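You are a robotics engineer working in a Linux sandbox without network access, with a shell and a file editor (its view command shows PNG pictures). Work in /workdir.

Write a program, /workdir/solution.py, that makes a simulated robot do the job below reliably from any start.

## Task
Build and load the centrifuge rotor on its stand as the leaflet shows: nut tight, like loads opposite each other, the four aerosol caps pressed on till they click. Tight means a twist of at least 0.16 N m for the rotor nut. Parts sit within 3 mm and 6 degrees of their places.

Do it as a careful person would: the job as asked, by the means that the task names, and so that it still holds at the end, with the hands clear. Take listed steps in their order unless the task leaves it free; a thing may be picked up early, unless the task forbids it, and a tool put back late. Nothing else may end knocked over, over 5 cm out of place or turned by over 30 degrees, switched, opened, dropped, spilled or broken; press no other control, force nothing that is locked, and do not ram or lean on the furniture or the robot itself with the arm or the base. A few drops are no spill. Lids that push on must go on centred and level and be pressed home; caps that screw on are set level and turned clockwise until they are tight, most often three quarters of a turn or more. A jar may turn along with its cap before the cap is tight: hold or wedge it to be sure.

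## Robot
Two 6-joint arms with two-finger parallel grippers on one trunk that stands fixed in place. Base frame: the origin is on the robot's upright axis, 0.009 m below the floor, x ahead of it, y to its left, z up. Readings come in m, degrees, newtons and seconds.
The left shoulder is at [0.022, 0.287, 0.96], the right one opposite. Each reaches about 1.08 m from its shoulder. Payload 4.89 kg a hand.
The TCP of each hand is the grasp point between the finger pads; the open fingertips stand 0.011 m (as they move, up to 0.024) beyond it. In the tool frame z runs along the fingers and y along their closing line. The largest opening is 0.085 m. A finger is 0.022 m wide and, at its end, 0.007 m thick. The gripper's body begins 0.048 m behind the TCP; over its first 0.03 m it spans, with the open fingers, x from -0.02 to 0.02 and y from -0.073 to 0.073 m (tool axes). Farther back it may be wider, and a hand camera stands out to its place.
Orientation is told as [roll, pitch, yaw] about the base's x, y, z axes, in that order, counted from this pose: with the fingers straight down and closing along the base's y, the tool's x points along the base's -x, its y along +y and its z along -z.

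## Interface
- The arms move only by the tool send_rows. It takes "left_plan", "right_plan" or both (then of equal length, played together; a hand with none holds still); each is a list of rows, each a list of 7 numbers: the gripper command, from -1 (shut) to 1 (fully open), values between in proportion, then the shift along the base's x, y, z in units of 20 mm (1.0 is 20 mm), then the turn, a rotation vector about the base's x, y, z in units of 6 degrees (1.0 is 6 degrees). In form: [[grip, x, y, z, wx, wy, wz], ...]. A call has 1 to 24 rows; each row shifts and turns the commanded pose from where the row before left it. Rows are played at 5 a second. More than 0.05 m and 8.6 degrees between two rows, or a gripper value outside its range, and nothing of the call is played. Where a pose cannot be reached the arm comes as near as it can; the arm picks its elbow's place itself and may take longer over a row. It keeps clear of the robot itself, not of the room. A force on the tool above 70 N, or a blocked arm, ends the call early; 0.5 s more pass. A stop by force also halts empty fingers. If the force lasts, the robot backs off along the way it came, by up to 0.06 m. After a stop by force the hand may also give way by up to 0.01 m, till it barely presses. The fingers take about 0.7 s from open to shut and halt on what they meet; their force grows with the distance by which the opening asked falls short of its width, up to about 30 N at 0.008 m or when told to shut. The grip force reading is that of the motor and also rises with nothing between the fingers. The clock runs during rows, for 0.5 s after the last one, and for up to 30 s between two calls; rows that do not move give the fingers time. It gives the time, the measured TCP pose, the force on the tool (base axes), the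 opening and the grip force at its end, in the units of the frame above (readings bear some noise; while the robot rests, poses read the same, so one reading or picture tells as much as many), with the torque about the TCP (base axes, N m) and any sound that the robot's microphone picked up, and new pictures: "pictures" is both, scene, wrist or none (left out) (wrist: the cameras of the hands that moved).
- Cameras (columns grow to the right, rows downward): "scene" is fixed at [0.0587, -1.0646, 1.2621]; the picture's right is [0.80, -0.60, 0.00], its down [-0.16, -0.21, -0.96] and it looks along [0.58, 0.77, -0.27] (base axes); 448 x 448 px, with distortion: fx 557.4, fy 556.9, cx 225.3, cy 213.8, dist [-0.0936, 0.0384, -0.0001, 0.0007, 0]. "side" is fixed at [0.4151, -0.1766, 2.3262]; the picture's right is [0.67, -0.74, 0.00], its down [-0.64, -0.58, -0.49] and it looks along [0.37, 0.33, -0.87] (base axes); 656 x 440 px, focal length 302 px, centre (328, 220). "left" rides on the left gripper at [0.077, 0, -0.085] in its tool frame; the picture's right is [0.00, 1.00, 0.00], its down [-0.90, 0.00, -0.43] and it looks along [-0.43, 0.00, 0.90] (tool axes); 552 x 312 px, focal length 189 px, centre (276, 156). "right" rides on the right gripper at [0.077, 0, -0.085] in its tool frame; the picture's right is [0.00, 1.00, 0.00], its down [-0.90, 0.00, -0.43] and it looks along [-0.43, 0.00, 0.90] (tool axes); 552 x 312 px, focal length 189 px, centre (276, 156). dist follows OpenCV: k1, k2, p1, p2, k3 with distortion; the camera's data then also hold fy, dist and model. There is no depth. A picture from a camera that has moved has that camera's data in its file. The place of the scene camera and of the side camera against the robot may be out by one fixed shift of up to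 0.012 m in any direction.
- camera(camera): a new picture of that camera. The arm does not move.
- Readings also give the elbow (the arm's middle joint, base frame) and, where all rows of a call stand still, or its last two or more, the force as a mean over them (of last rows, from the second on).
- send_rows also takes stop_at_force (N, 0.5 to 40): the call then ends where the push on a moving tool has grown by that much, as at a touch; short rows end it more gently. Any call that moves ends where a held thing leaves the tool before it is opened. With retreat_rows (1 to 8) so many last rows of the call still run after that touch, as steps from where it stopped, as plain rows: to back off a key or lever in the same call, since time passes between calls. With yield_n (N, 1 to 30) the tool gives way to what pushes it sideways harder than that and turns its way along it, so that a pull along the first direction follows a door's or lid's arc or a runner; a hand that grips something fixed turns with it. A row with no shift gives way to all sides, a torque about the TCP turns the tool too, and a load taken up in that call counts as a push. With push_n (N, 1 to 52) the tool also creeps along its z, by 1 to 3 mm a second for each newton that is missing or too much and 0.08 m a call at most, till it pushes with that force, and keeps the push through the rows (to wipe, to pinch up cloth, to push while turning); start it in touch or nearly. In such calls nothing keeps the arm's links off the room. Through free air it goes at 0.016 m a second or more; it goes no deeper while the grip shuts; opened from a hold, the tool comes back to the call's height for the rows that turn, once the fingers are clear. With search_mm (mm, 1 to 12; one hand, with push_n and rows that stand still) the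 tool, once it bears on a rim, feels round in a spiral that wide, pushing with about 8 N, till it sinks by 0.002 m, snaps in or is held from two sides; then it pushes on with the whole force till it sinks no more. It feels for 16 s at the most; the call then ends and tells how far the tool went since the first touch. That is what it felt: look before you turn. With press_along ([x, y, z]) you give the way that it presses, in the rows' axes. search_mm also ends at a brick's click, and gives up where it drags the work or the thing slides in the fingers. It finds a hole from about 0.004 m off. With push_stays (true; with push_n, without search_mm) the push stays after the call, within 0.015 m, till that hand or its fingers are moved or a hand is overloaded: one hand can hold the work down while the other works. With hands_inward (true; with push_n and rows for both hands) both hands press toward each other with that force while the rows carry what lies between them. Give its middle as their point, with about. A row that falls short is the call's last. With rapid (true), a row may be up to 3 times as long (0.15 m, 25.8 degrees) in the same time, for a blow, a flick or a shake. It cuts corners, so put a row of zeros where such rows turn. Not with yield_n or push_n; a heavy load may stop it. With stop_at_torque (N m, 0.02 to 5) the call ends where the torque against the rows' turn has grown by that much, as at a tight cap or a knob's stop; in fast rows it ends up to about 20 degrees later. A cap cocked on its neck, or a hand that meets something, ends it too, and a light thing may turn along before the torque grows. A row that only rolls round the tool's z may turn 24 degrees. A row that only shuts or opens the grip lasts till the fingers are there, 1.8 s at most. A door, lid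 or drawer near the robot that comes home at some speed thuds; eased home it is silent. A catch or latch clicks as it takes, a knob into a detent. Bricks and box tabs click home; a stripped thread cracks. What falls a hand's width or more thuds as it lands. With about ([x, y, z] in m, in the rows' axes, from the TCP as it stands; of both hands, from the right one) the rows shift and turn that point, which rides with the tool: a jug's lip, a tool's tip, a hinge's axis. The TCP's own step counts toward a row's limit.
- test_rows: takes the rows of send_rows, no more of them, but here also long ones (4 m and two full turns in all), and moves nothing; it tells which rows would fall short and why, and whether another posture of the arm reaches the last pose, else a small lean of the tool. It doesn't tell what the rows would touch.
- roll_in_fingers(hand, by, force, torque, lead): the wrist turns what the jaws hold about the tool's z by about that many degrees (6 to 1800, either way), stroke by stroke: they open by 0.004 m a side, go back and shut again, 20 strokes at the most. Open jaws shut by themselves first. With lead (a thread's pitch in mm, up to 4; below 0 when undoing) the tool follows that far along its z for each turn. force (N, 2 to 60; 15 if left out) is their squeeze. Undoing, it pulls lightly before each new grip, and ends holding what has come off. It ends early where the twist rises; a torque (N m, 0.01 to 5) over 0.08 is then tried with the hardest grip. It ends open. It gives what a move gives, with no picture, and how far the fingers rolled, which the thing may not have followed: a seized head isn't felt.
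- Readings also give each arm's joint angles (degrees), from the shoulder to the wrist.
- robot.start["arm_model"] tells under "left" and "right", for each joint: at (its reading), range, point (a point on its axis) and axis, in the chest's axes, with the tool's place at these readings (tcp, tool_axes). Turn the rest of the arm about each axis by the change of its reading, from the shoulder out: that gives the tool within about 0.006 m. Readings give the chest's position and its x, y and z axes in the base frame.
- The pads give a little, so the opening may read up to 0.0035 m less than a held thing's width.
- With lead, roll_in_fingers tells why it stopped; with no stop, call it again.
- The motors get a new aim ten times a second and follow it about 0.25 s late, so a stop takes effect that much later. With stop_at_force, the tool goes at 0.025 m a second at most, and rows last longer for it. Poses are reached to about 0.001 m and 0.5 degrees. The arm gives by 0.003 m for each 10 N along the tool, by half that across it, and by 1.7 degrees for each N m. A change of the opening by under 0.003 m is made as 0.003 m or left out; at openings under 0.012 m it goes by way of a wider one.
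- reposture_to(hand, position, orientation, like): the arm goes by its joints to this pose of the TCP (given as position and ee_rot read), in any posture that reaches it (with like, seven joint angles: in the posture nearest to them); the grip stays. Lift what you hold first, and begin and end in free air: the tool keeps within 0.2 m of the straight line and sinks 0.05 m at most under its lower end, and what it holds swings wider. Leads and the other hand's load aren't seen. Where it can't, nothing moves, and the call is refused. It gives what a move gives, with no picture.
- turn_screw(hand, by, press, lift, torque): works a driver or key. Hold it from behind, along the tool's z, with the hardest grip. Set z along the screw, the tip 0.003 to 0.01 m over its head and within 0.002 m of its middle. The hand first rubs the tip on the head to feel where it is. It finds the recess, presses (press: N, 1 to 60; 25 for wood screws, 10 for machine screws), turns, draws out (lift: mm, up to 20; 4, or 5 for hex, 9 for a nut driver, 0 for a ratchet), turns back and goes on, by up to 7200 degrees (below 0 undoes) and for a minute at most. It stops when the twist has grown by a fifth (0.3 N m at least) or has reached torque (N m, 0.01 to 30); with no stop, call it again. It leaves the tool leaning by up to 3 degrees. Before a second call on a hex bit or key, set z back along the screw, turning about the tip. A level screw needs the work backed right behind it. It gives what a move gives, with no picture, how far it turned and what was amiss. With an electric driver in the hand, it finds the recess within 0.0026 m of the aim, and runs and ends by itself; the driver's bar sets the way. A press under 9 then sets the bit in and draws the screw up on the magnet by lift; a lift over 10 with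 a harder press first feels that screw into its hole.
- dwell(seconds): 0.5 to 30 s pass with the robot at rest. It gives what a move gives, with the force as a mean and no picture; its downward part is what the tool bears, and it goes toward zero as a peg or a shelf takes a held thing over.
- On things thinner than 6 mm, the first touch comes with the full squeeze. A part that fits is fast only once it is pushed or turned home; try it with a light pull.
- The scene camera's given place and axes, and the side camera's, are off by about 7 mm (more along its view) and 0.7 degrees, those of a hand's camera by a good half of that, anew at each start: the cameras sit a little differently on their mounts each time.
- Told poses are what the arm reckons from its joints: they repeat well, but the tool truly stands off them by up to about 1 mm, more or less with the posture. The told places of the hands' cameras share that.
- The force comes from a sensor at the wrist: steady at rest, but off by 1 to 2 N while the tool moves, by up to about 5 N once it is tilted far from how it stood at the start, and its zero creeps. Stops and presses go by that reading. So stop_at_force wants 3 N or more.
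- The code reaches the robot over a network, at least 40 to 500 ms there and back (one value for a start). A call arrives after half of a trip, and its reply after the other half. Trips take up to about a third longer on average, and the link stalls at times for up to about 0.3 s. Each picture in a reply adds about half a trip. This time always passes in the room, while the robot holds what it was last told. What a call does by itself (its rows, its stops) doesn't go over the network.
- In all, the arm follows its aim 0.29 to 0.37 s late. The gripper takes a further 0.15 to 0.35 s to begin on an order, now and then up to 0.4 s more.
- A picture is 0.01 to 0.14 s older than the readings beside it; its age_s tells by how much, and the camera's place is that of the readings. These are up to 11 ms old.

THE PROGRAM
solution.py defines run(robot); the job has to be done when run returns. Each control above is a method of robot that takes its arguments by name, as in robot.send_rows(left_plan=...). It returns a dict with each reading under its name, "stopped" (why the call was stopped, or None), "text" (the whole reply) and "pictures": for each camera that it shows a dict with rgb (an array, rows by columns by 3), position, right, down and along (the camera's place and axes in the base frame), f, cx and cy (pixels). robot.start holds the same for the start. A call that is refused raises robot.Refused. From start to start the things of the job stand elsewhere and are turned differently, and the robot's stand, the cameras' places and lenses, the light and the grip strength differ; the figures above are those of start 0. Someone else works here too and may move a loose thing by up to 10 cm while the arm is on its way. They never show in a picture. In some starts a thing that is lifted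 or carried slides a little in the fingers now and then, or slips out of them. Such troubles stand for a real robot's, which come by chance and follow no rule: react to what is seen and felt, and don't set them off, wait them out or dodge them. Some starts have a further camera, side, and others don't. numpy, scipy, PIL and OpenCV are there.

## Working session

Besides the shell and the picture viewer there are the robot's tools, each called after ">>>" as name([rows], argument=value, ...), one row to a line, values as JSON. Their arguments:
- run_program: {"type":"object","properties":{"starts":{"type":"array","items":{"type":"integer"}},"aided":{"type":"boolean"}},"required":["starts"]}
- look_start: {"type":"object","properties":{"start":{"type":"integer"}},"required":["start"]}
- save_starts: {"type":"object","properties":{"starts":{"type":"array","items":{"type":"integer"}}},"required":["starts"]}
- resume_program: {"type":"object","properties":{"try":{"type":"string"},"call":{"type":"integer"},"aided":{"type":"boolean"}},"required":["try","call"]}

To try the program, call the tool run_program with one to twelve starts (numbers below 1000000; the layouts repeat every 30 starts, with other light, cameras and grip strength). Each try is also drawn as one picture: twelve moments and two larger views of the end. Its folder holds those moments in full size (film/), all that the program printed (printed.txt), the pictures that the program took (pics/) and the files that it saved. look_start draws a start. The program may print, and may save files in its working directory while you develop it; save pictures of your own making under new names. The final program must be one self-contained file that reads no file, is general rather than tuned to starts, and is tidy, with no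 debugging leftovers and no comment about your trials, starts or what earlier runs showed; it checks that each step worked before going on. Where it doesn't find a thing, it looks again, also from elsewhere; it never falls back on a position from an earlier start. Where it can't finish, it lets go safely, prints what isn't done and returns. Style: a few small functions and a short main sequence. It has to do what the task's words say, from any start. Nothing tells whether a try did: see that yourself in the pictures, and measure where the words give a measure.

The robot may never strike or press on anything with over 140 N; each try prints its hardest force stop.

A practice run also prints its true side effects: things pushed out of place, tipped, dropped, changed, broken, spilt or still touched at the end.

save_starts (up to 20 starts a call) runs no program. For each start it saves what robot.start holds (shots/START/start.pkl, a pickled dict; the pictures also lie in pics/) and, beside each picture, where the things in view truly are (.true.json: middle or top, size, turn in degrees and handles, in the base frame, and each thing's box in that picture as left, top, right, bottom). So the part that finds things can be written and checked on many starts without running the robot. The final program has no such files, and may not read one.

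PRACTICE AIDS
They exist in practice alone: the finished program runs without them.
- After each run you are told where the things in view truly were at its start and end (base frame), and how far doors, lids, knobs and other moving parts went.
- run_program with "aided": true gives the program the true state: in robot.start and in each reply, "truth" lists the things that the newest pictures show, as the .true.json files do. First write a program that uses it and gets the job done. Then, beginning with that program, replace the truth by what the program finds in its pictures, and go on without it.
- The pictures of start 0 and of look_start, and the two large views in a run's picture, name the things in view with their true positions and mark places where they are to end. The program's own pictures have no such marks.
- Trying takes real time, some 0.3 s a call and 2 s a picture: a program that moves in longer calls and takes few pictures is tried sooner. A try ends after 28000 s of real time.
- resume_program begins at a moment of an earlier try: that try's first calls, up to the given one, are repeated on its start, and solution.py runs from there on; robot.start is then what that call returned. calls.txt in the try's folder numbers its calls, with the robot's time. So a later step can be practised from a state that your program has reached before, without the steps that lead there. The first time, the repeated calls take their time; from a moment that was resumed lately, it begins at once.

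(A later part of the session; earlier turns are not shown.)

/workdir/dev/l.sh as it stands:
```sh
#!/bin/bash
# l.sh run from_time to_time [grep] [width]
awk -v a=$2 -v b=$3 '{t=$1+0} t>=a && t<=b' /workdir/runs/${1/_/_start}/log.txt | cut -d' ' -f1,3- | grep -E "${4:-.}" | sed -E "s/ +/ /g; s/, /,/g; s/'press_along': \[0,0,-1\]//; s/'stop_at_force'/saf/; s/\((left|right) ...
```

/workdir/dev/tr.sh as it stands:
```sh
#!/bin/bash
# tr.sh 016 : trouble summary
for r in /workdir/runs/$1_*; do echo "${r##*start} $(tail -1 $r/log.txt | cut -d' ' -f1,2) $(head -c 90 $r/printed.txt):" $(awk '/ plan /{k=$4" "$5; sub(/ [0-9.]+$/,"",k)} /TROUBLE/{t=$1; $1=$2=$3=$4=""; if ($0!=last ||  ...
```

```bash
cd /workdir/dev; ./tr.sh 028 | cut -c1-150 | head -60; ./l.sh 028_137 480 760 "" 170 | head -70
```

```text
133 946s cpu52 Done.:
134 1092s cpu49 Done.:
135 1140s cpu61 Done.: 134s [nut] moved;
136 1109s cpu63 Done.: 404s [bucket] the bucket has slid too far in the fingers; 864s [cap] the cap doesn't go in;
137 756s cpu39 Gave up: something is in the way on the bench. Not done: red tube, yellow tube, yellow tub: 644s [red tube] the red tube doesn't go in;
138 1105s cpu80 Done.: 98s [cross] SLIP; 573s [red adapter] SLIP;
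139 1031s cpu91 Done.: 95s [aside yellow] the yellow adapter didn't stay where it was put; 496s [red adapter] SLIP; 552s [red adapter] SLIP; 703s [yel
140 1074s cpu52 Done.:
141 1089s cpu59 Done.:
142 988s cpu52 Done.:
143 990s cpu51 Done.:
144 998s cpu58 Done.:
480s #196 l1 [996.8 26.9 865.8] [0.2,40.1,-169.1] F [1.0,0.3,-2.1] o 0.04 0.2 
483s #197 l1 {saf: 4} [997.2 26.8 830. ] [0.2,40.1,-169.1] F [1.5,-0.2,-1.8] o 0.04 0.1 
483s [46] close [-0.1 -0.2 0. ] [ 0. 0. -301.6] 0.945
485s #199 l1 [997.2 26.9 830.2] [0.2,40.1,-169.1] F [1.2,-0.2,-1.5] o 0.0288 33.2 
490s #200 l17 [808.6 146.7 936.7] [-0.2,40.2,-173.5] F [1.5,0.3,-2.6] o 0.0288 32.3 
491s #202 l2 [815.5 91.6 936.9] [-0.2,40.2,-173.4] F [1.6,0.1,-3.0] o 0.0288 32.3 
491s hold 0.924 [ 0.3 0.4 -0.2] [-0.0,0.3,0.0] 0.84 [ 0.5 0.4 -0.5] [-0.0,0.2,0.0] 
491s [47] held
491s [48] swing [0. 0. 0.] [0.0,0.0,0.0] now -0 0
491s room 2.04 0.318
498s #204 l16 {saf: 4} [815.6 92.4 854.6] [0.3,39.6,-173.1] F [1.5,0.1,-2.0] o 0.0288 32.9 
498s lowered [-0.1 -0.1 -1. ] [-0.1,0.1,-0.0]
500s #205 l1 [815.6 92.4 854.6] [0.3,39.6,-173.1] F [1.4,0.2,-1.4] o 0.04 0 
502s #206 l3 [808.1 91.2 892.8] [0.3,39.6,-173.1] F [1.5,0.4,-1.8] o 0.04 0.2 
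502s [49] swing [-0.4 0.2 0.1] [0.0,-3.2,0.1] now -3.19 0.739
502s [50] seated yellow adapter 0.744
502s == checkpoint call 207 red adapter
502s plan red adapter 3.87 left (45,10,0) [675.6 318.9 0. ] [902.8 29.9 25.7] True
507s #208 l18 [688.9 306.2 882. ] [0.0,-10.0,-43.7] F [0.9,-0.1,-0.1] o 0.056 0 
507s [51] pick red adapter [ 0.2 -0.4 -0. ] [ 0. 0. -14.4] 0.944
509s #210 l1 [674.8 319.5 863.6] [0.1,-9.9,-43.8] F [0.9,-0.1,0.3] o 0.056 0 
511s #211 l1 {saf: 4} [675.2 319.5 828.4] [0.1,-9.8,-43.8] F [0.7,-0.1,0.0] o 0.056 0.1 
511s [52] close [ 0.7 -0.7 0. ] [ 0. 0. 57.2] 0.945
514s #213 l1 [675.3 319.5 828.2] [0.1,-9.8,-43.8] F [1.0,-0.1,0.2] o 0.0447 33.2 
519s #214 l18 [894.9 83.8 935.5] [0.2,-5.7,6.8] F [0.6,-0.1,-1.1] o 0.0447 32.5 
521s #216 l2 [901.1 29.3 935.2] [0.0,-9.8,6.7] F [0.8,0.3,-1.2] o 0.0447 33 
521s hold 0.944 [-0.3 0.5 -0.3] [-0.0,0.2,0.0] 0.861 [-0.2 0.5 -0.5] [-0.0,0.1,0.0] 
521s [53] held
521s [54] swing [-0.2 0.2 -0. ] [0.0,-0.1,-0.2] now -0.141 0.823
521s room 1.89 0.0967
528s #218 l16 {saf: 4} [901.3 29.3 852.6] [-0.1,-10.2,6.7] F [0.8,-0.1,-0.7] o 0.0447 32.3 
528s lowered [ 0.7 -0.3 -0.9] [-0.2,-0.1,0.1]
529s #219 l1 [901.3 29.3 852.7] [-0.2,-10.2,6.7] F [0.7,0.0,0.0] o 0.0555 0.1 
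531s #220 l3 [910.6 30.4 899.8] [-0.2,-10.2,6.7] F [0.5,0.1,-0.3] o 0.0555 0.1 
531s [55] swing [ 0.8 -0.3 0. ] [0.0,3.1,-0.1] now 2.99 0.689
531s [56] seated red adapter 0.867
531s == checkpoint call 221 red adapter
531s plan red adapter 3.57 left (29,0,0) [698.4 160.8 0. ] [759.9 12.8 25.7] True
534s #222 l9 [716.6 153. 878.3] [0.2,-0.2,-23.3] F [0.5,-0.5,0.2] o 0.0395 0 
534s [57] pick red adapter [ 0.1 0.1 -0. ] [ 0. 0. 90.] 0.978
536s #224 l1 [698.6 160.6 863.6] [0.2,-0.1,-23.3] F [0.6,0.0,0.2] o 0.0395 0 
538s #225 l1 {saf: 4} [698.9 160.4 828.5] [0.3,-0.1,-23.3] F [0.3,-0.3,0.4] o 0.0395 0.1 
538s [58] close [ 0.4 -0.1 0. ] [ 0. 0. -33.6] 0.977
540s #227 l1 [698.9 160.5 828.6] [-0.2,-0.2,-23.3] F [0.4,-0.3,0.3] o 0.0288 32.8 
544s #228 l16 [705.7 6.2 935.9] [-0.4,0.0,-83.1] F [0.9,0.1,-0.9] o 0.0288 32.6 
546s #230 l2 [759.8 13. 936.1] [-0.4,0.0,-83.1] F [0.3,-0.3,-0.3] o 0.0288 32.8 
546s hold 0.959 [0.2 0.1 0. ] [-0.1,0.3,0.0] 0.879 [0.2 0.1 0. ] [-0.1,0.2,0.0] 
546s [59] held
546s [60] swing [0.4 0.3 0. ] [0.0,-0.1,0.2] now -0.0655 0.801
546s room 2.27 0.562
553s #232 l16 {saf: 4} [761.1 12.8 853.5] [-0.5,-0.5,-83.1] F [0.8,-0.4,-0.7] o 0.0288 32.7 
553s lowered [ 0.5 -0.2 -0.8] [-0.0,0.2,-0.3]
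555s #233 l1 [761.1 12.8 853.6] [-0.5,-0.5,-83.1] F [0.6,-0.4,0.5] o 0.04 0.1 
556s #234 l3 [762.1 3.3 898.4] [-0.4,-0.4,-83.1] F [0.4,-0.6,0.0] o 0.04 0 
556s [61] swing [ 0.1 -0.7 0.1] [-0.0,-1.3,-0.0] now -1.32 0.775
556s [62] seated red adapter 0.915
556s == checkpoint call 235 red tube
556s plan red tube 3.77 left (19,20,0) [ 728.9 -263.9 4. ] [901.7 29.6 31.6] True
561s #236 l8 [ 738.7 -273.7 916.5] [0.2,-20.2,-44.5] F [1.3,0.0,-0.8] o 0.03 0.1 
561s [63] pick red tube [ 0.2 0.4 -0. ] [0. 0. 0.] 0.865
562s #238 l1 [ 725.8 -259.4 894.4] [0.2,-20.2,-44.5] F [1.0,-0.5,-0.6] o 0.03 0.1 
565s #239 l1 {saf: 4} [ 725.8 -260.2 859.1] [0.2,-20.1,-44.5] F [0.9,-0.5,-0.3] o 0.03 0 
565s [64] close [0.4 0.2 0. ] [0. 0. 0.] 0.842
567s #241 l1 [ 725.8 -260.2 859.4] [0.2,-20.1,-44.5] F [1.1,-0.6,-0.3] o 0.0195 32.4 
571s #242 l18 [910.8 85.3 976.8] [-0.3,-9.8,-8.4] F [0.9,-0.2,-0.2] o 0.0195 32.8 
573s #244 l2 [903.2 30.4 976.9] [-0.8,-17.1,-8.3] F [1.5,-0.2,-0.6] o 0.0195 32.1 
573s hold 0.748 [-0.5 0.4 -0. ] [0.1,-1.1,-0.0] 0.67 [-1.5 0.4 1.6] [0.1,-0.6,-0.0] 
573s [65] held
573s [66] swing [-0.1 -0.4 0. ] [0.0,-0.7,-0.1] now 2.26 0.787
573s room 18.5 1
```

```bash
cd /workdir/dev; ./l.sh 028_137 573 760 "" 190 | head -90
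```

```text
573s #244 l2 [903.2 30.4 976.9] [-0.8,-17.1,-8.3] F [1.5,-0.2,-0.6] o 0.0195 32.1 
573s hold 0.748 [-0.5 0.4 -0. ] [0.1,-1.1,-0.0] 0.67 [-1.5 0.4 1.6] [0.1,-0.6,-0.0] 
573s [65] held
573s [66] swing [-0.1 -0.4 0. ] [0.0,-0.7,-0.1] now 2.26 0.787
573s room 18.5 1
577s #246 l16 {saf: 4} [901.3 30.4 957.2] [-0.3,-16.9,-8.4] F [0.7,-0.3,1.2] o 0.0195 32.2 STOP row 7 : touch
577s lowered [-0.1 0.2 70.1] [-0.0,-0.0,0.1]
594s #247 l3 {push 5.4,,'search_mm': 4} [905.4 31.1 955. ] [-0.2,-16.4,-8.5] F [0.9,1.3,5.0] o 0.0195 32.7 the left tool went since the first touch: [0.0034,0.0006,-0.0019]
594s eased [ 3.1 1.2 67.9] [0.1,0.4,0.0]
596s #248 l3 [909.1 84. 974.3] [-0.6,-9.7,-8.4] F [0.8,-0.4,-0.4] o 0.0195 32.4 
598s #250 l2 [902.4 30.6 976.7] [0.0,-16.7,-8.7] F [1.0,-0.2,-0.8] o 0.0195 32.8 
598s hold 0.511 [-0.4 -0.2 -0. ] [0.0,0.5,0.0] 0.466 [-6.8 0. 7. ] [-0.0,0.6,0.0] 
598s [67] held
598s [68] swing [ 0. -0.2 -0. ] [0.0,-0.4,-0.3] now 1.87 0.848
598s room 18.3 0.588
602s #252 l16 {saf: 4} [900.5 30.4 956.5] [0.0,-17.6,-8.8] F [0.6,-0.2,1.5] o 0.0195 33 STOP row 8 : touch
602s lowered [-0.7 -0.2 69.6] [0.2,0.1,0.0]
620s #253 l3 {push 5.2,,'search_mm': 4} [900.5 30.1 955.2] [-0.3,-18.0,-9.7] F [1.7,-0.7,4.7] o 0.0195 32.9 the left tool went since the first touch: [-0.0007,-0.0002,-0.001]
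620s eased [-0.1 -1.3 68.4] [-0.2,-0.3,-0.9]
621s #254 l3 [908.4 85.5 973.3] [-0.1,-9.6,-8.0] F [0.8,-0.8,-0.2] o 0.0195 32.5 
623s #256 l4 [900.6 29.9 978. ] [-0.1,-17.9,-8.7] F [0.7,-0.5,-0.5] o 0.0195 32.9 
623s hold 0.603 [ 0.2 -0.1 0.1] [0.4,-0.6,-0.1] 0.543 [-1.1 -0.2 0.9] [-0.1,6.5,0.0] 
623s [69] held
623s [70] swing [ 0.1 -0.5 0. ] [0.0,-1.6,-0.3] now 0.263 0.801
623s room 18.4 1.29
627s #258 l16 {saf: 4} [898.2 28.3 956. ] [1.0,-18.6,-9.5] F [0.7,-0.3,0.4] o 0.0195 32.9 STOP row 6 : touch
627s lowered [ 0.2 0.1 69. ] [0.3,0.0,-0.0]
644s #259 l3 {push 5.5,,'search_mm': 4} [897.5 23.2 915.8] [0.3,-15.6,-9.5] F [0.8,-0.2,0.4] o 0.0195 32.4 STOP row 3 : it sank and bears again,or is held from two sides the left tool went s
644s eased [-6.7 -5.3 28.7] [0.1,3.1,-0.3]
644s !! TROUBLE the red tube doesn't go in
644s == checkpoint call 259 recover
646s #260 l3 [897.2 23.5 969.7] [0.3,-15.5,-9.5] F [0.8,-0.8,-0.7] o 0.0195 33.5 
646s hold 0.602 [-0.3 0.2 -0.1] [-0.0,0.8,0.0] 0.529 [0.4 0.1 2.9] [-0.0,5.7,0.0] 
646s plan aside red tube 1.76 left (20,0,0) [894.3 23.5 114.5] [ 729.3 -263.7 4. ] False
651s #262 l14 [ 724.6 -260.4 909.8] [0.4,-19.9,-44.5] F [1.2,-0.4,-0.6] o 0.0195 32.6 
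651s hold 0.643 [0.1 0.3 0. ] [-0.1,0.7,0.0] 0.57 [-1.9 0.2 1.3] [-0.2,5.8,0.1] 
651s [71] down
654s #264 l9 {saf: 4} [ 725.1 -260.4 890.4] [0.8,-20.2,-44.6] F [1.1,-0.2,0.9] o 0.0195 32.7 STOP row 2 : touch
654s lowered [ 0.3 0.1 31.3] [0.3,0.0,0.1]
654s !! TROUBLE something is in the way on the bench
654s == checkpoint call 264 recover
655s #265 l3 [ 725.1 -260.5 969.6] [0.8,-20.2,-44.6] F [1.2,-0.8,-0.8] o 0.0195 33.2 
655s hold 0.56 [-0.3 -0.1 -0. ] [0.0,0.3,-0.0] 0.533 [-2.7 -0.1 -3.2] [-0.0,0.4,0.0] 
655s plan aside red tube 2.55 left (20,0,0) [ 729.3 -263.7 114.6] [ 729.3 -263.7 4. ] False
659s #267 l9 [ 728.3 -256.9 909.4] [0.7,-20.7,-89.7] F [0.5,-0.2,0.3] o 0.0195 32.8 
659s hold 0.668 [-0.4 0.1 -0. ] [0.0,0.0,0.0] 0.538 [ 5.9 0.5 -5.8] [-0.0,0.2,0.0] 
659s [72] down
662s #269 l9 {saf: 4} [ 729.1 -257. 890.9] [0.7,-20.7,-89.6] F [1.0,-0.5,1.0] o 0.0195 32.5 STOP row 2 : touch
662s lowered [ 0.4 0.1 32.2] [0.0,-0.0,0.1]
662s !! TROUBLE something is in the way on the bench
662s == checkpoint call 269 recover
663s #270 l3 [ 726.2 -253.7 969.7] [0.6,-20.6,-89.6] F [1.1,-0.7,-0.2] o 0.0195 32.8 
663s hold 0.494 [-0. -0. -0.] [-0.0,0.4,0.0] 0.468 [ 0.2 -0.1 -3.1] [0.0,13.2,-0.0] 
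663s plan aside red tube 3.18 left (20,0,0) [ 726.5 -259.5 115. ] [ 729.3 -263.7 4. ] False
665s #272 l15 [ 724.8 -253.1 1011.4] [0.8,-20.8,-89.6] F [1.0,-0.5,0.1] o 0.0195 32.1 left hand out of reach,approached as far as the arm can: row 3 (row 3: joint 3 at its end (1 is at the s
665s hold 0.552 [-0.1 -0.2 0. ] [0.1,-0.0,-0.0] 0.482 [-0.5 -0.2 -0.9] [-0.1,12.0,0.1] 
665s [73] down
674s #274 l20 {saf: 4} [ 722.7 -261.9 890.1] [0.4,-21.2,-14.8] F [0.6,-0.1,0.6] o 0.0195 33.5 STOP row 13 : touch
674s lowered [ 0.1 -0.2 31.5] [-0.3,-0.1,-0.2]
674s !! TROUBLE something is in the way on the bench
674s == checkpoint call 274 recover
676s #275 l4 [ 723.2 -262.1 970.5] [0.4,-21.2,-14.8] F [1.1,-0.2,-0.6] o 0.0195 32.8 
676s hold 0.582 [0.1 0. 0. ] [-0.1,0.7,0.0] 0.501 [-1.4 0. 1.4] [-0.0,6.1,-0.0] 
676s plan aside red tube 4.44 left (20,0,0) [ 728.6 -263.6 115.8] [ 729.3 -263.7 4. ] False
679s #277 l6 [ 722.8 -264.2 909.3] [0.8,-22.0,0.6] F [1.2,0.0,-0.3] o 0.0195 32.7 
679s hold 0.572 [-0.1 0.5 0. ] [-0.0,0.5,0.0] 0.514 [-1. 0.5 0.8] [-0.0,6.1,0.0] 
679s [74] down
682s #279 l9 {saf: 4} [ 721.8 -264.9 889.9] [0.8,-22.3,0.0] F [1.1,-0.1,-0.1] o 0.0195 32.9 STOP row 2 : touch
682s lowered [-0.4 0.1 31.3] [0.2,-0.1,-0.3]
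682s !! TROUBLE something is in the way on the bench
682s == checkpoint call 279 recover
684s #280 l4 [ 719.6 -261.2 970.3] [0.8,-22.4,0.0] F [1.3,-0.2,-0.6] o 0.0195 32.7 
684s hold 0.598 [-0.3 -0.6 -0. ] [-0.2,0.4,0.1] 0.469 [ 1.2 -0.5 5.6] [-0.4,-2.7,0.2] 
684s plan aside red tube 4.65 left (20,0,0) [ 726.5 -260.1 115.8] [ 729.3 -263.7 4. ] False
686s #282 l17 [ 718.7 -260.9 999.5] [0.8,-22.4,0.0] F [1.1,-0.1,-0.6] o 0.0195 33 left hand out of reach,approached as far as the arm can: row 3 (row 3: joint 3 at its end (1 is at the shoul
686s hold 0.612 [-0.3 -0. -0. ] [0.1,0.1,-0.0] 0.526 [-1.2 0. 1.2] [0.2,3.3,-0.1] 
686s [75] down
695s #284 l22 {saf: 4} [ 728.4 -256.9 890.9] [0.3,-22.6,-89.2] F [1.0,-0.4,1.4] o 0.0195 32.6 STOP row 15 : touch
695s lowered [-0.9 -0.7 32.6] [0.1,0.1,0.3]
695s !! TROUBLE something is in the way on the bench
695s == checkpoint call 284 recover
696s #285 l3 [ 728.5 -257. 970.7] [0.2,-22.5,-89.2] F [1.0,-0.3,-0.7] o 0.0195 32.9 
696s hold 0.627 [0.2 0.5 0. ] [-0.7,0.6,0.3] 0.548 [ 0.6 0.2 -1.7] [0.1,12.3,-0.1] 
696s plan aside red tube 6.41 left (20,0,0) [ 730.1 -263.1 116.2] [ 729.3 -263.7 4. ] False
701s #287 l17 [ 721.5 -264.3 908.5] [-0.3,-23.3,0.7] F [0.6,0.0,-0.2] o 0.0195 32.5 
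701s hold 0.618 [-0.2 -0.3 0. ] [0.0,-0.1,0.0] 0.598 [-1.9 -0.2 2.8] [0.1,0.0,-0.0] 
701s [76] down
704s #289 l9 {saf: 4} [ 721.5 -263.4 890.4] [-0.3,-23.2,0.6] F [1.1,0.1,0.0] o 0.0195 33 STOP row 2 : touch
704s lowered [-0. 0.8 32.1] [0.1,-0.0,-0.1]
704s !! TROUBLE something is in the way on the bench
```

```bash
cd /workdir/dev; ls ../runs/028_start137/ | head -20; ls ../runs/028_start137/ | grep -E "06[3-9]|07[0-2]"; ./l.sh 028_137 704 760 "" 170 | tail -14; cat m8.py | head -60
```

```text
calls.txt
ck0039.pkl
ck0054.pkl
ck0123.pkl
ck0137.pkl
ck0151.pkl
ck0165.pkl
ck0179.pkl
ck0193.pkl
ck0207.pkl
ck0221.pkl
ck0235.pkl
ck0259.pkl
ck0264.pkl
ck0269.pkl
ck0274.pkl
ck0279.pkl
ck0284.pkl
ck0289.pkl
ck0294.pkl
snap063.jpg
snap064.jpg
snap065.jpg
snap066.jpg
snap067.jpg
snap068.jpg
snap069.jpg
snap070.jpg
snap071.jpg
snap072.jpg
735s #305 l3 [ 720.8 -263.9 970.5] [-0.8,-25.1,0.8] F [1.8,-0.1,-0.4] o 0.0195 33.2 
735s hold 0.604 [ 0. -0.4 0. ] [-0.0,0.6,0.0] 0.493 [-0.2 -0. 8.7] [0.2,0.0,-0.1] 
735s plan aside red tube 9.27 left (20,0,0) [ 728.2 -264.2 116.4] [ 729.3 -263.7 4. ] False
740s #307 l17 [ 729.3 -255. 907.3] [-0.6,-25.4,-88.9] F [1.2,-0.4,0.3] o 0.0195 32.8 
740s hold 0.623 [0.2 0.1 0. ] [0.1,0.9,-0.1] 0.596 [-1.8 0.1 -0.1] [0.2,2.9,-0.1] 
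740s [80] down
743s #309 l9 {saf: 4} [ 729.7 -255.2 892.1] [-0.7,-26.4,-88.9] F [1.4,-0.6,0.8] o 0.0195 32.9 STOP row 2 : touch
743s lowered [-0. 0.2 34. ] [0.1,0.2,0.2]
744s #310 l4 {saf: 4} [ 729.6 -255.1 892.1] [-0.7,-26.4,-88.9] F [1.5,-1.0,1.1] o 0.0195 32.8 STOP row 1 : touch
745s #311 l1 [ 729.6 -255.1 892.1] [-0.7,-26.3,-88.9] F [1.3,-0.5,0.3] o 0.0305 0.1 
747s #312 l3 [ 730.4 -264.1 941.8] [-0.7,-26.3,-88.8] F [1.1,-0.7,-0.5] o 0.0305 0 heard: thud,thud,thud
753s #314 l24 [ 632.7 434.4 1094.2] [-2.2,-5.9,-19.8] F [1.1,-0.3,-0.1] o 0.0305 0 
756s #315 l7 [ 480.2 520.3 1070.2] [0.0,0.0,-0.3] F [1.3,-0.2,0.1] o 0.0305 0.1 
756s END maxrss 250
from rp import *
import re
def after(run,t):
    """state at the first recover checkpoint at/after time t and the next camera views"""
    log=open(rundir(run)+'/log.txt').read(); R=replies(run)
    c=[int(c) for s,c in re.findall(r'^(\d+)s.*checkpoint call (\d+) recover',log,re.M) if int(s)>=t][0]
    b,seats=state(run,c); cs=[k for k in range(c+1,len(R)) if R[k][0]=='camera']
    return b,seats,R,cs
if __name__=='__main__':
  ims=[]
  for run,t in [a.split(':') for a in sys.argv[1:]]:
    b,seats,R,cs=after(run,int(t)); held=[t for t in b.things if t.holder in b.arms][0]; b.forget(held); kind=held.kind
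    views=[view_at(R,b,c) for c in cs[:3]]
    t0=time.time(); spots=colour_spots(views,kind,kind.rests[min(1,len(kind.rests)-1)],3,b.things,np.arange(0,0.11,0.012)); print(run,kind.name,time.time()-t0)
    for spot in spots:
        t0=time.time(); s,p=match_tumbled(views,kind,spot,b.things); note('  ',spot,float(s),p.middle,p.T[2,:3],time.time()-t0)
```

```bash
cd /workdir/runs/028_start137; python3 -c "
from PIL import Image
ims=[Image.open(f'snap{i:03d}.jpg') for i in (65,66,69,71)]
print([i.size for i in ims])
W=max(i.size[0] for i in ims);H=sum(i.size[1] for i in ims)
o=Image.new('RGB',(W,H));y=0
for i in ims:o.paste(i,(0,y));y+=i.size[1]
o.save('/tmp/a.png');print(o.size)"
```

```text
[(1104, 624), (1104, 1248), (1104, 624), (1104, 624)]
(1104, 3120)
```

View /tmp/a.png

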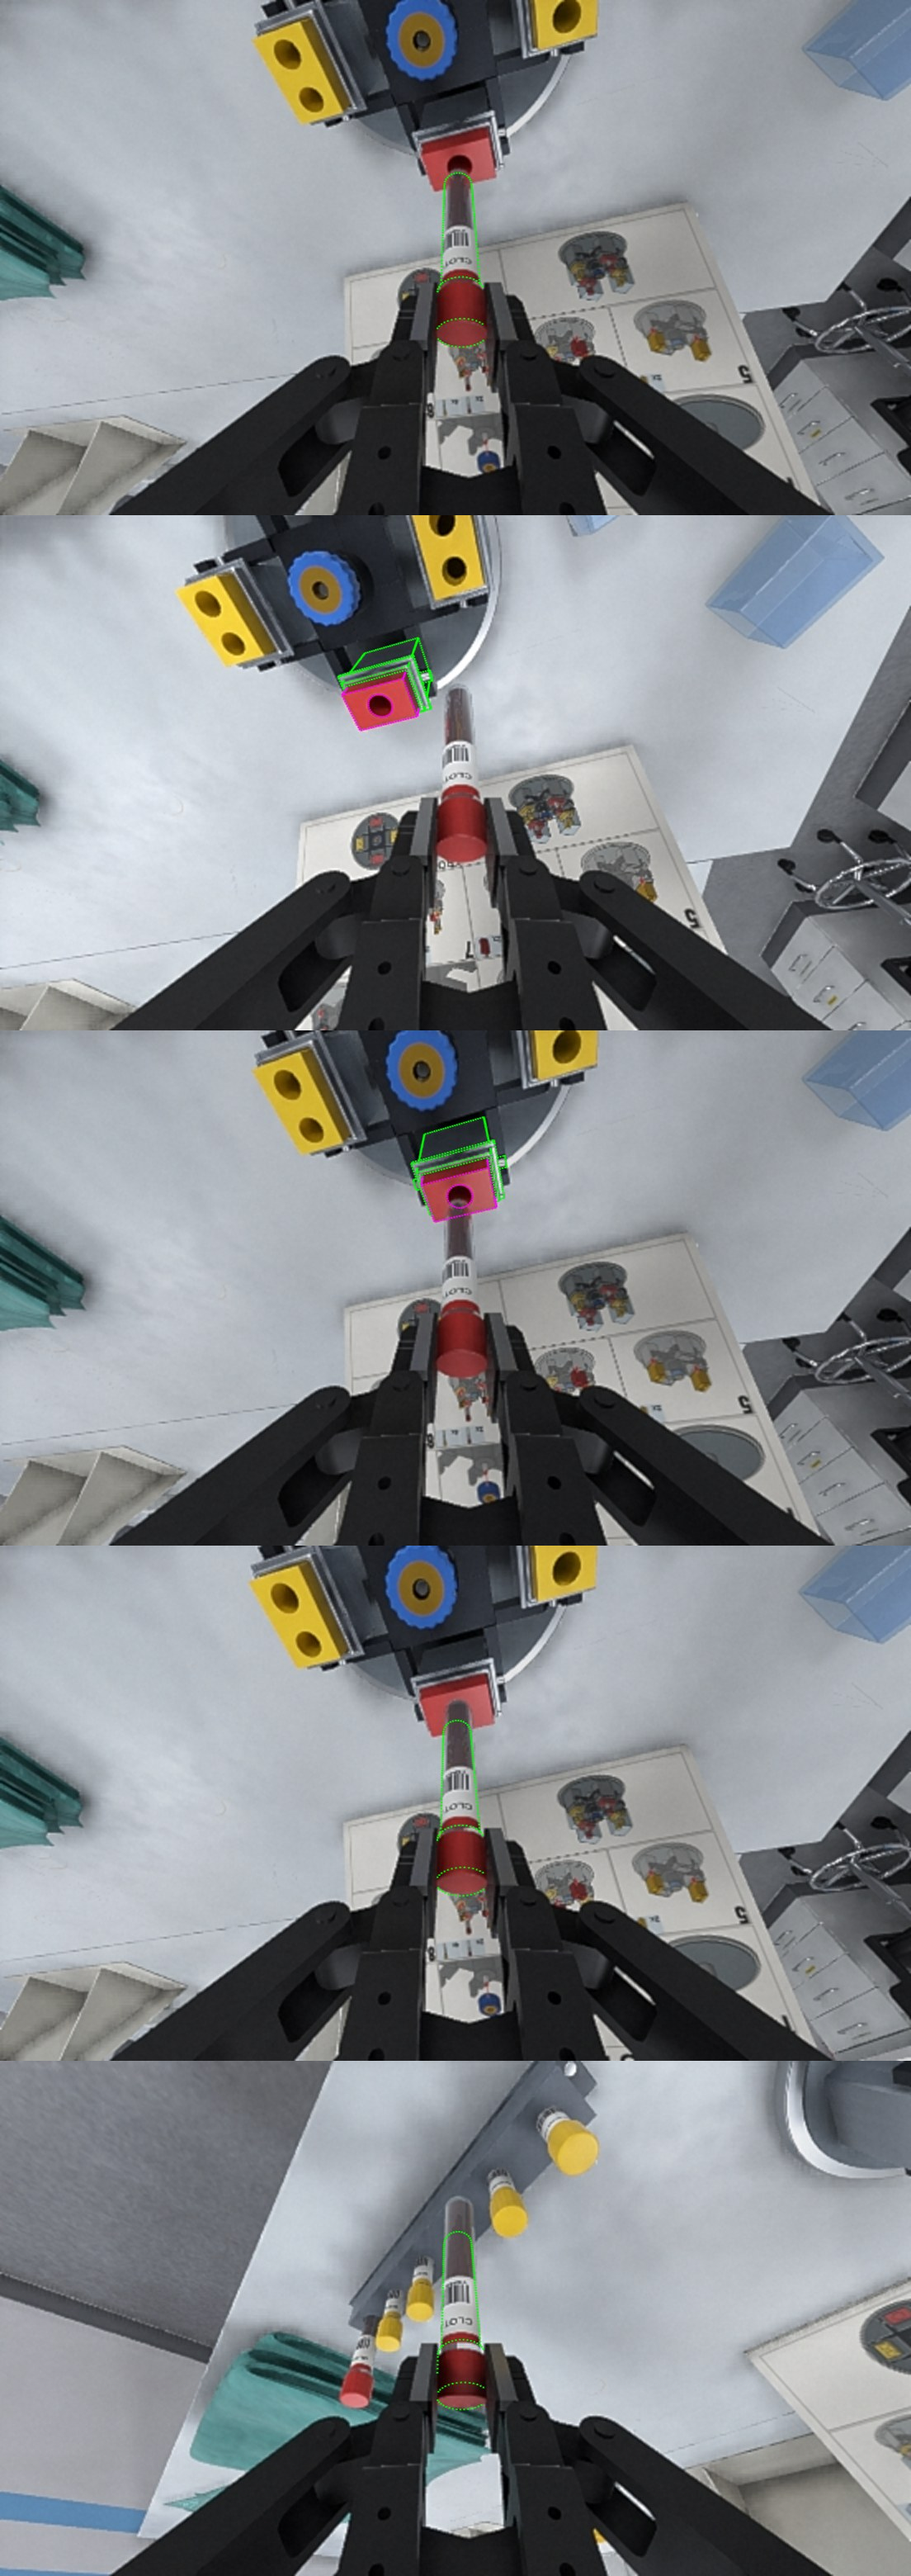

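```bash
cd /workdir/dev; cat rp.py; cat src/3_vision.py; ls
```

```text
from t_find import *
import os
def rundir(run): return min(glob.glob(f'/workdir/runs/{run.replace("_","_start")}*'),key=len)
def replies(run):
    out=[None]; d=rundir(run); f=open(d+'/replies.pkl','rb')
    pics=iter([p for p in sorted(glob.glob(d+'/pics/*.png'),key=lambda p:int(os.path.basename(p).split('_')[0])) if not os.path.basename(p).startswith('000')])
    while True:
        try: out.append(pickle.load(f))
        except EOFError: break
    ps=[p for r in out[1:] for p in r[2]['pictures'].values()]; pics=list(pics)
    for p,n in zip(ps,pics[max(0,len(pics)-len(ps)):]): p['file']=n
    import re
    log=open(d+'/log.txt').read()
    if 'restoring' in log: out[1:1]=[('',{},{})]*int(re.search(r'checkpoint call (\d+)',log)[1])
    return out
class RB:
    def __init__(s,k): s.start=pickle.load(open(f'/workdir/shots/{k%30}/start.pkl','rb'))
def state(run,call):
    d=rundir(run); b=Bench(RB(int(run.split('_')[1]))); f=([f for f in sorted(glob.glob(d+'/ck*.pkl')) if int(f[-8:-4])<=call] or sorted(glob.glob(d+'/ck*.pkl'))[:1])[-1]
    return b,load_state(b,f)
def view_at(R,b,call):
    name,kw,r=R[call]; a=b.arms[kw['camera']=='right']
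    a.read(next(x[2] for x in R[call:0:-1] if a.name+'_plan' in x[1]))
    p=dict(r['pictures'][a.name]); p['rgb']=cv2.imread(p['file'])[...,::-1].copy(); return View(a,p)
# ---------------------------------------------------------------- pictures

def sharpness(image):
    """How much steeper its strongest edges are than after a blur of two pixels."""
    fine, coarse = (cv2.magnitude(cv2.Sobel(i, -1, 1, 0), cv2.Sobel(i, -1, 0, 1)) + 1e-6
                    for i in (image, cv2.GaussianBlur(image, (0, 0), 2)))
    return np.median((cv2.dilate(fine, np.ones((3, 3))) / coarse)[coarse >= np.percentile(coarse, 99)])


class View:
    """A hand camera's picture, with its edge and colour maps."""

    def __init__(self, arm, picture):
        self.arm, self.rgb = arm, picture["rgb"]
        self.f, self.centre = picture["f"], np.array([picture["cx"], picture["cy"]]) - 0.5
        self.told = shift(picture["position"])
        self.told[:3, :3] = Rotation.from_matrix(np.c_[picture["right"], picture["down"], picture["along"]]).as_matrix()
        self.gripper, self.tool = gripper_shape(round(arm.opening / MM)), arm.told

    @property
    def T(self):
        return shift(-self.arm.origin) @ self.told @ self.arm.mount

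    def carried_along(self):
        """The same picture as if taken from where the hand is now: true to what the hand holds."""
        view = copy(self)
        view.told, view.unblocked = self.arm.told @ inv(self.tool) @ self.told, np.ones(self.rgb.shape[:2], bool)
        return view

    def as_then(self, things):
        """The things, with the one in the hand where it was when the picture was taken."""
        tool = shift(-self.arm.origin) @ self.tool
        return [Part(t.kind, tool @ t.local) if t.holder is self.arm else t for t in things]

    def project(self, points, T=np.eye(4)):
        q = apply(inv(self.T) @ T, points)
        return self.f * q[..., :2] / np.maximum(q[..., 2:], 1e-3) + self.centre

    def inside(self, uv):
        return ((uv > 3) & (uv < np.array(self.rgb.shape[1::-1]) - 4)).all(-1)

    def pixels(self, uv):
        uv = np.clip(uv + 0.5, 0, np.array(self.rgb.shape[1::-1]) - 1).astype(int)
        return uv[..., 1], uv[..., 0]

    def shows(self, points, things=()):
        """Which points are in the picture and hidden neither by the gripper nor by the things."""
        uv, eye = self.project(points), self.T[:3, 3]
        seen = self.inside(uv) & self.unblocked[self.pixels(uv)]
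        for thing in things:
            back = inv(thing.T)
            seen[seen] = ~thing.shape.hides(apply(back, points[seen]), apply(back, eye))
        return seen

    def covered(self, things):
        """The pixels that the things take up."""
        mask = np.zeros(self.rgb.shape[:2], np.uint8)
        for thing in things:
            uv = self.project(thing.shape.points, thing.T)
            if self.inside(uv).any() and abs(uv).max() < 3000:
                cv2.fillConvexPoly(mask, cv2.convexHull(np.round(uv).astype(np.int32)), 1)
        return cv2.dilate(mask, np.ones((5, 5))) > 0

    @cached_property
    def unblocked(self):
        rows, columns = self.rgb.shape[:2]
        vu = grid(np.arange(1, rows, 3), np.arange(1, columns, 3))
        camera = inv(self.tool) @ self.told @ self.arm.mount
        ends = apply(camera, np.c_[(vu[:, ::-1] - self.centre) / self.f, np.ones(len(vu))])
        hidden = self.gripper.hides(ends, camera[:3, 3]).reshape(len(range(1, rows, 3)), -1)
        return cv2.resize(hidden.astype(np.float32), (columns, rows)) < 0.2

    @cached_property
    def lab(self):
        """The picture in Lab colours, sharpened if it is soft."""
        lab = cv2.GaussianBlur(cv2.cvtColor(self.rgb.astype(np.float32) / 255, cv2.COLOR_RGB2Lab), (0, 0), 0.6)
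        light = lab[..., 0].copy()
        lab[..., 0] += np.clip(4 * (2.45 - sharpness(light)), 0, 2.5) * (light - cv2.GaussianBlur(light, (0, 0), 1))
        return lab

    @cached_property
    def slopes(self):
        """For twelve directions, how clearly an edge runs across them at or next to each pixel."""
        gx, gy = (cv2.Sobel(self.lab, -1, *order, scale=1 / 8) for order in ((1, 0), (0, 1)))
        xx, xy, yy = (cv2.GaussianBlur(dot(a, b), (0, 0), 0.6) for a, b in ((gx, gx), (gx, gy), (gy, gy)))
        power, maps = xx + yy + 1e-6, []
        strength = power / (power + 1.5 + 0.5 * cv2.GaussianBlur(power, (0, 0), 3))
        for t in np.arange(12) * np.pi / 12:
            c, s = float(np.cos(t)), float(np.sin(t))
            aligned = (c * c * xx + 2 * c * s * xy + s * s * yy) / power
            maps.append(cv2.GaussianBlur(255 * strength * cv2.pow(aligned, 6), (0, 0), 0.8).astype(np.uint8))
        return np.array(maps)

    @cached_property
    def tint(self):
        """Logarithm of each colour channel over that of the white bench."""
        image = np.log(cv2.GaussianBlur(self.rgb.astype(np.float32), (0, 0), 1) + 8)
        spots = grid(np.arange(0.62, 1.1, 0.012), np.arange(-0.45, 0.45, 0.012), [0])
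        bench = image[self.pixels(self.project(spots[self.shows(spots)]))]
        bench = bench if len(bench) > 20 else image[::8, ::8].reshape(-1, 3)
        white = np.median(bench[bench.min(1) >= np.median(bench.min(1))], 0)
        self.arm.casts.append(white - white[1])
        return image - white[1] - np.median(self.arm.casts, 0)

    @cached_property
    def colours(self):
        r, g, b = self.tint.transpose(2, 0, 1)
        blue = ((b - r > 0.42) & (b - g > 0.24)).astype(np.uint8)
        for contour in cv2.findContours(blue, cv2.RETR_EXTERNAL, cv2.CHAIN_APPROX_SIMPLE)[0]:
            cv2.fillConvexPoly(blue, cv2.convexHull(contour), 1)
        neutral = abs(b - r) < 0.22 - 0.1 * g
        glinting = cv2.morphologyEx(g, cv2.MORPH_GRADIENT, np.ones((9, 9))) > 0.3
        return {"red": (r - g > 0.45) & (g - b < 0.5 * (r - g)), "yellow": (g - b > 0.35) & (r - g < 0.4) & (r > g),
                "blue": blue > 0, "clear": (b - r > 0.12) & (b - r < 0.7) & (b - g > 0.04),
                "black": (g < -0.7) & (abs(g - r) < 0.25), "grey": neutral & (g < -0.14) & (g > -0.8),
                "metal": neutral * np.maximum(np.minimum(-g, 1) * (g < -0.14), 0.4 * glinting)}

    def nearest_edges(self, uv, normals, reach):
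        """Offset along each normal to the likeliest edge, and how clear (0 to 1) that edge is."""
        s = np.arange(-np.ceil(reach) - 1.5, np.ceil(reach) + 1.6, 0.5)
        line = (uv[:, None] + s[:, None] * normals[:, None]).astype(np.float32)
        along = (normals[:, None, ::-1] * [1, -1]).astype(np.float32)
        profile = sum(cv2.remap(self.lab, line + k * along, None, cv2.INTER_CUBIC, borderMode=cv2.BORDER_REPLICATE)
                      for k in (-1, 0, 1)) / 3
        g, s = norm(profile[:, 2:] - profile[:, :-2], axis=2), s[2:-2]
        peaks = g[:, 1:-1] * ((g[:, 1:-1] >= g[:, :-2]) & (g[:, 1:-1] > g[:, 2:]))
        i, k = np.arange(len(uv)), (np.sqrt(peaks) * np.exp(-(s / reach) ** 2)).argmax(1)
        a, b, c = g[i, k], g[i, k + 1], g[i, k + 2]
        offset = s[k] + np.clip((a - c) / (a - 2 * b + c - 1e-6), -1, 1) / 4
        return offset, peaks[i, k] ** 2 / (peaks[i, k] ** 2 + 4)


class Outline:
    """The edge samples of a part that a view should show."""

    def __init__(self, view, part, things=(), most=400):
        self.view, self.part = view, part
        shape, eye = part.shape, apply(inv(part.T), view.T[:3, 3])
        i = shape.facing(eye)[:most]
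        i = i[~shape.hides(shape.points[i], eye)]
        opaque = [t for t in things if t is not part and t.kind is not CAP]
        seen = view.shows(apply(part.T, shape.points[i]), opaque)
        self.points, self.tangents = shape.points[i[seen]], shape.tangents[i[seen]]
        self.share = seen.sum() / max(len(seen), 1)
        self.weight = self.share / max(norm(eye - shape.centre), 0.2) ** 2
        self.slack = max(1, 0.13 / norm(eye - self.points, axis=1).min(initial=1))

    def trace(self):
        """Places in the picture and the normals there."""
        uv, ahead = self.view.project(np.array([self.points, self.points + 1e-4 * self.tangents]), self.part.T)
        return uv, unit(ahead - uv)[:, ::-1] * [1, -1]

    def likeness(self, offsets):
        """How well it lies on edges after each of these shifts, in the picture or in space."""
        uv, normals = self.trace()
        bins = np.round(np.arctan2(normals[:, 1], normals[:, 0]) * 12 / np.pi).astype(int) % 12
        if offsets.shape[1] == 2:
            moved = uv + offsets[:, None]
        else:
            moved = self.view.project(apply(self.part.T, self.points) + offsets[:, None])
        return self.view.slopes[(bins, *self.view.pixels(moved))].mean(1) / 255

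    def match(self, reach):
        """Pairs the samples with edges; over a long reach, by sliding the whole outline."""
        uv, self.normals = self.trace()
        if reach > 6:
            offsets = grid(*[np.arange(-reach, reach + 1)] * 2)
            scores = self.likeness(offsets) * (1 - 0.1 * dot(offsets, offsets) / reach ** 2)
            self.targets, self.clarity = uv + offsets[scores.argmax()], np.full(len(uv), scores.max() ** 2)
        else:
            offset, self.clarity = self.view.nearest_edges(uv, self.normals, reach)
            self.targets = uv + offset[:, None] * self.normals

    def misses(self):
        return dot(self.view.project(self.points, self.part.T) - self.targets, self.normals)

    def support(self):
        """The share of it that lies right on an edge."""
        self.match(1.5 * self.slack)
        return np.mean(self.clarity * (abs(self.misses()) < 0.8 * self.slack))


def outlines(views, parts, things=(), most=400):
    every = (Outline(view, part, things, most) for view in views for part in parts
             if view.inside(view.project(part.shape.points[:40], part.T)).sum() > 4)
    return [o for o in every if o.share > 0.15 and len(o.points) > 8]


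def fit(lines, place, spread, reaches):
    """Adjusts the numbers that place() takes, each zero give or take its spread, till the outlines lie on edges."""
    spread = np.asarray(spread, float)
    x, free = np.zeros(len(spread)), np.eye(len(spread))[spread > 0]

    def misses(x):
        place(x * spread)
        return np.concatenate([o.misses() for o in lines])

    for reach in reaches if lines else ():
        for o in lines:
            o.match(reach)
        trust = np.concatenate([o.clarity * min(1, 80 * o.share / len(o.points)) for o in lines])
        r, step = misses(x), np.zeros(len(free))
        J = np.array([misses(x + 1e-3 * e) - r for e in free]).T / 1e-3
        for width in np.array([2, 1.4, 1, 1, 1]) * 0.3 * reach:
            w = trust / (1 + ((r + J @ step) / width) ** 2) ** 2
            step = -np.linalg.solve(J.T @ (J * w[:, None]) + np.eye(len(free)), J.T @ (w * r) + free @ x)
        x = x + step @ free
        place(x * spread)


def refine(part, lines, frame, spread, reaches=(4, 3, 2, 1.5)):
    """Fits a part's pose; the spread is for shifts along and turns about the axes of the frame."""
    before = inv(frame) @ part.T

    def place(x):
        part.T = frame @ nudge(x) @ before

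    fit(lines, place, spread, reaches)


def support(lines):
    return np.average([o.support() for o in lines], weights=[o.weight for o in lines]) if lines else 0.0


base.py
bench1.pkl
bench24.pkl
bench3.pkl
bench6.pkl
bench8.pkl
bench9.pkl
build.sh
cal1.py
calR.npy
caps.pkl
d1.py
e1.py
e2.py
e3.py
e4.py
e5.py
ed.py
endv.py
ex1.py
ex2.py
ex3.py
ex4.py
ex5.py
final_v1.py
fv.py
g1.py
g2.py
g3.py
geo.py
harness.py
l.sh
lint.py
lv.py
m1.py
m10.py
m2.py
m3.py
m4.py
m5.py
m6.py
m7.py
m8.py
m9.py
mont.py
o1
o2
pre.py
q1.py
q10.py
q11.py
q12.py
q13.py
q14.py
q15.py
q16.py
q17.py
q18.py
q19.py
q2.py
q20.py
q21.py
q22.py
q23.py
q24.py
q25.py
q3.py
q4.py
q5.py
q6.py
q7.py
q8.py
q9.py
res.sh
rp.py
s.py
show.py
sl.py
sol.py
src
src_v1
src_v2
src_v3
src_v4
src_v5
src_v6
st.py
stats.py
summ.py
sv.py
t10.py
t11.py
t12.py
t13.py
t14.py
t15.py
t2.py
t3.py
t4.py
t5.py
t6.py
t7.py
t8.py
t9.py
t_drop.py
t_dry.py
t_find.py
t_plan.py
t_real.py
tr.sh
v.py
vis.py
x_lay.py
x_top.py
z.py
z2.py
```

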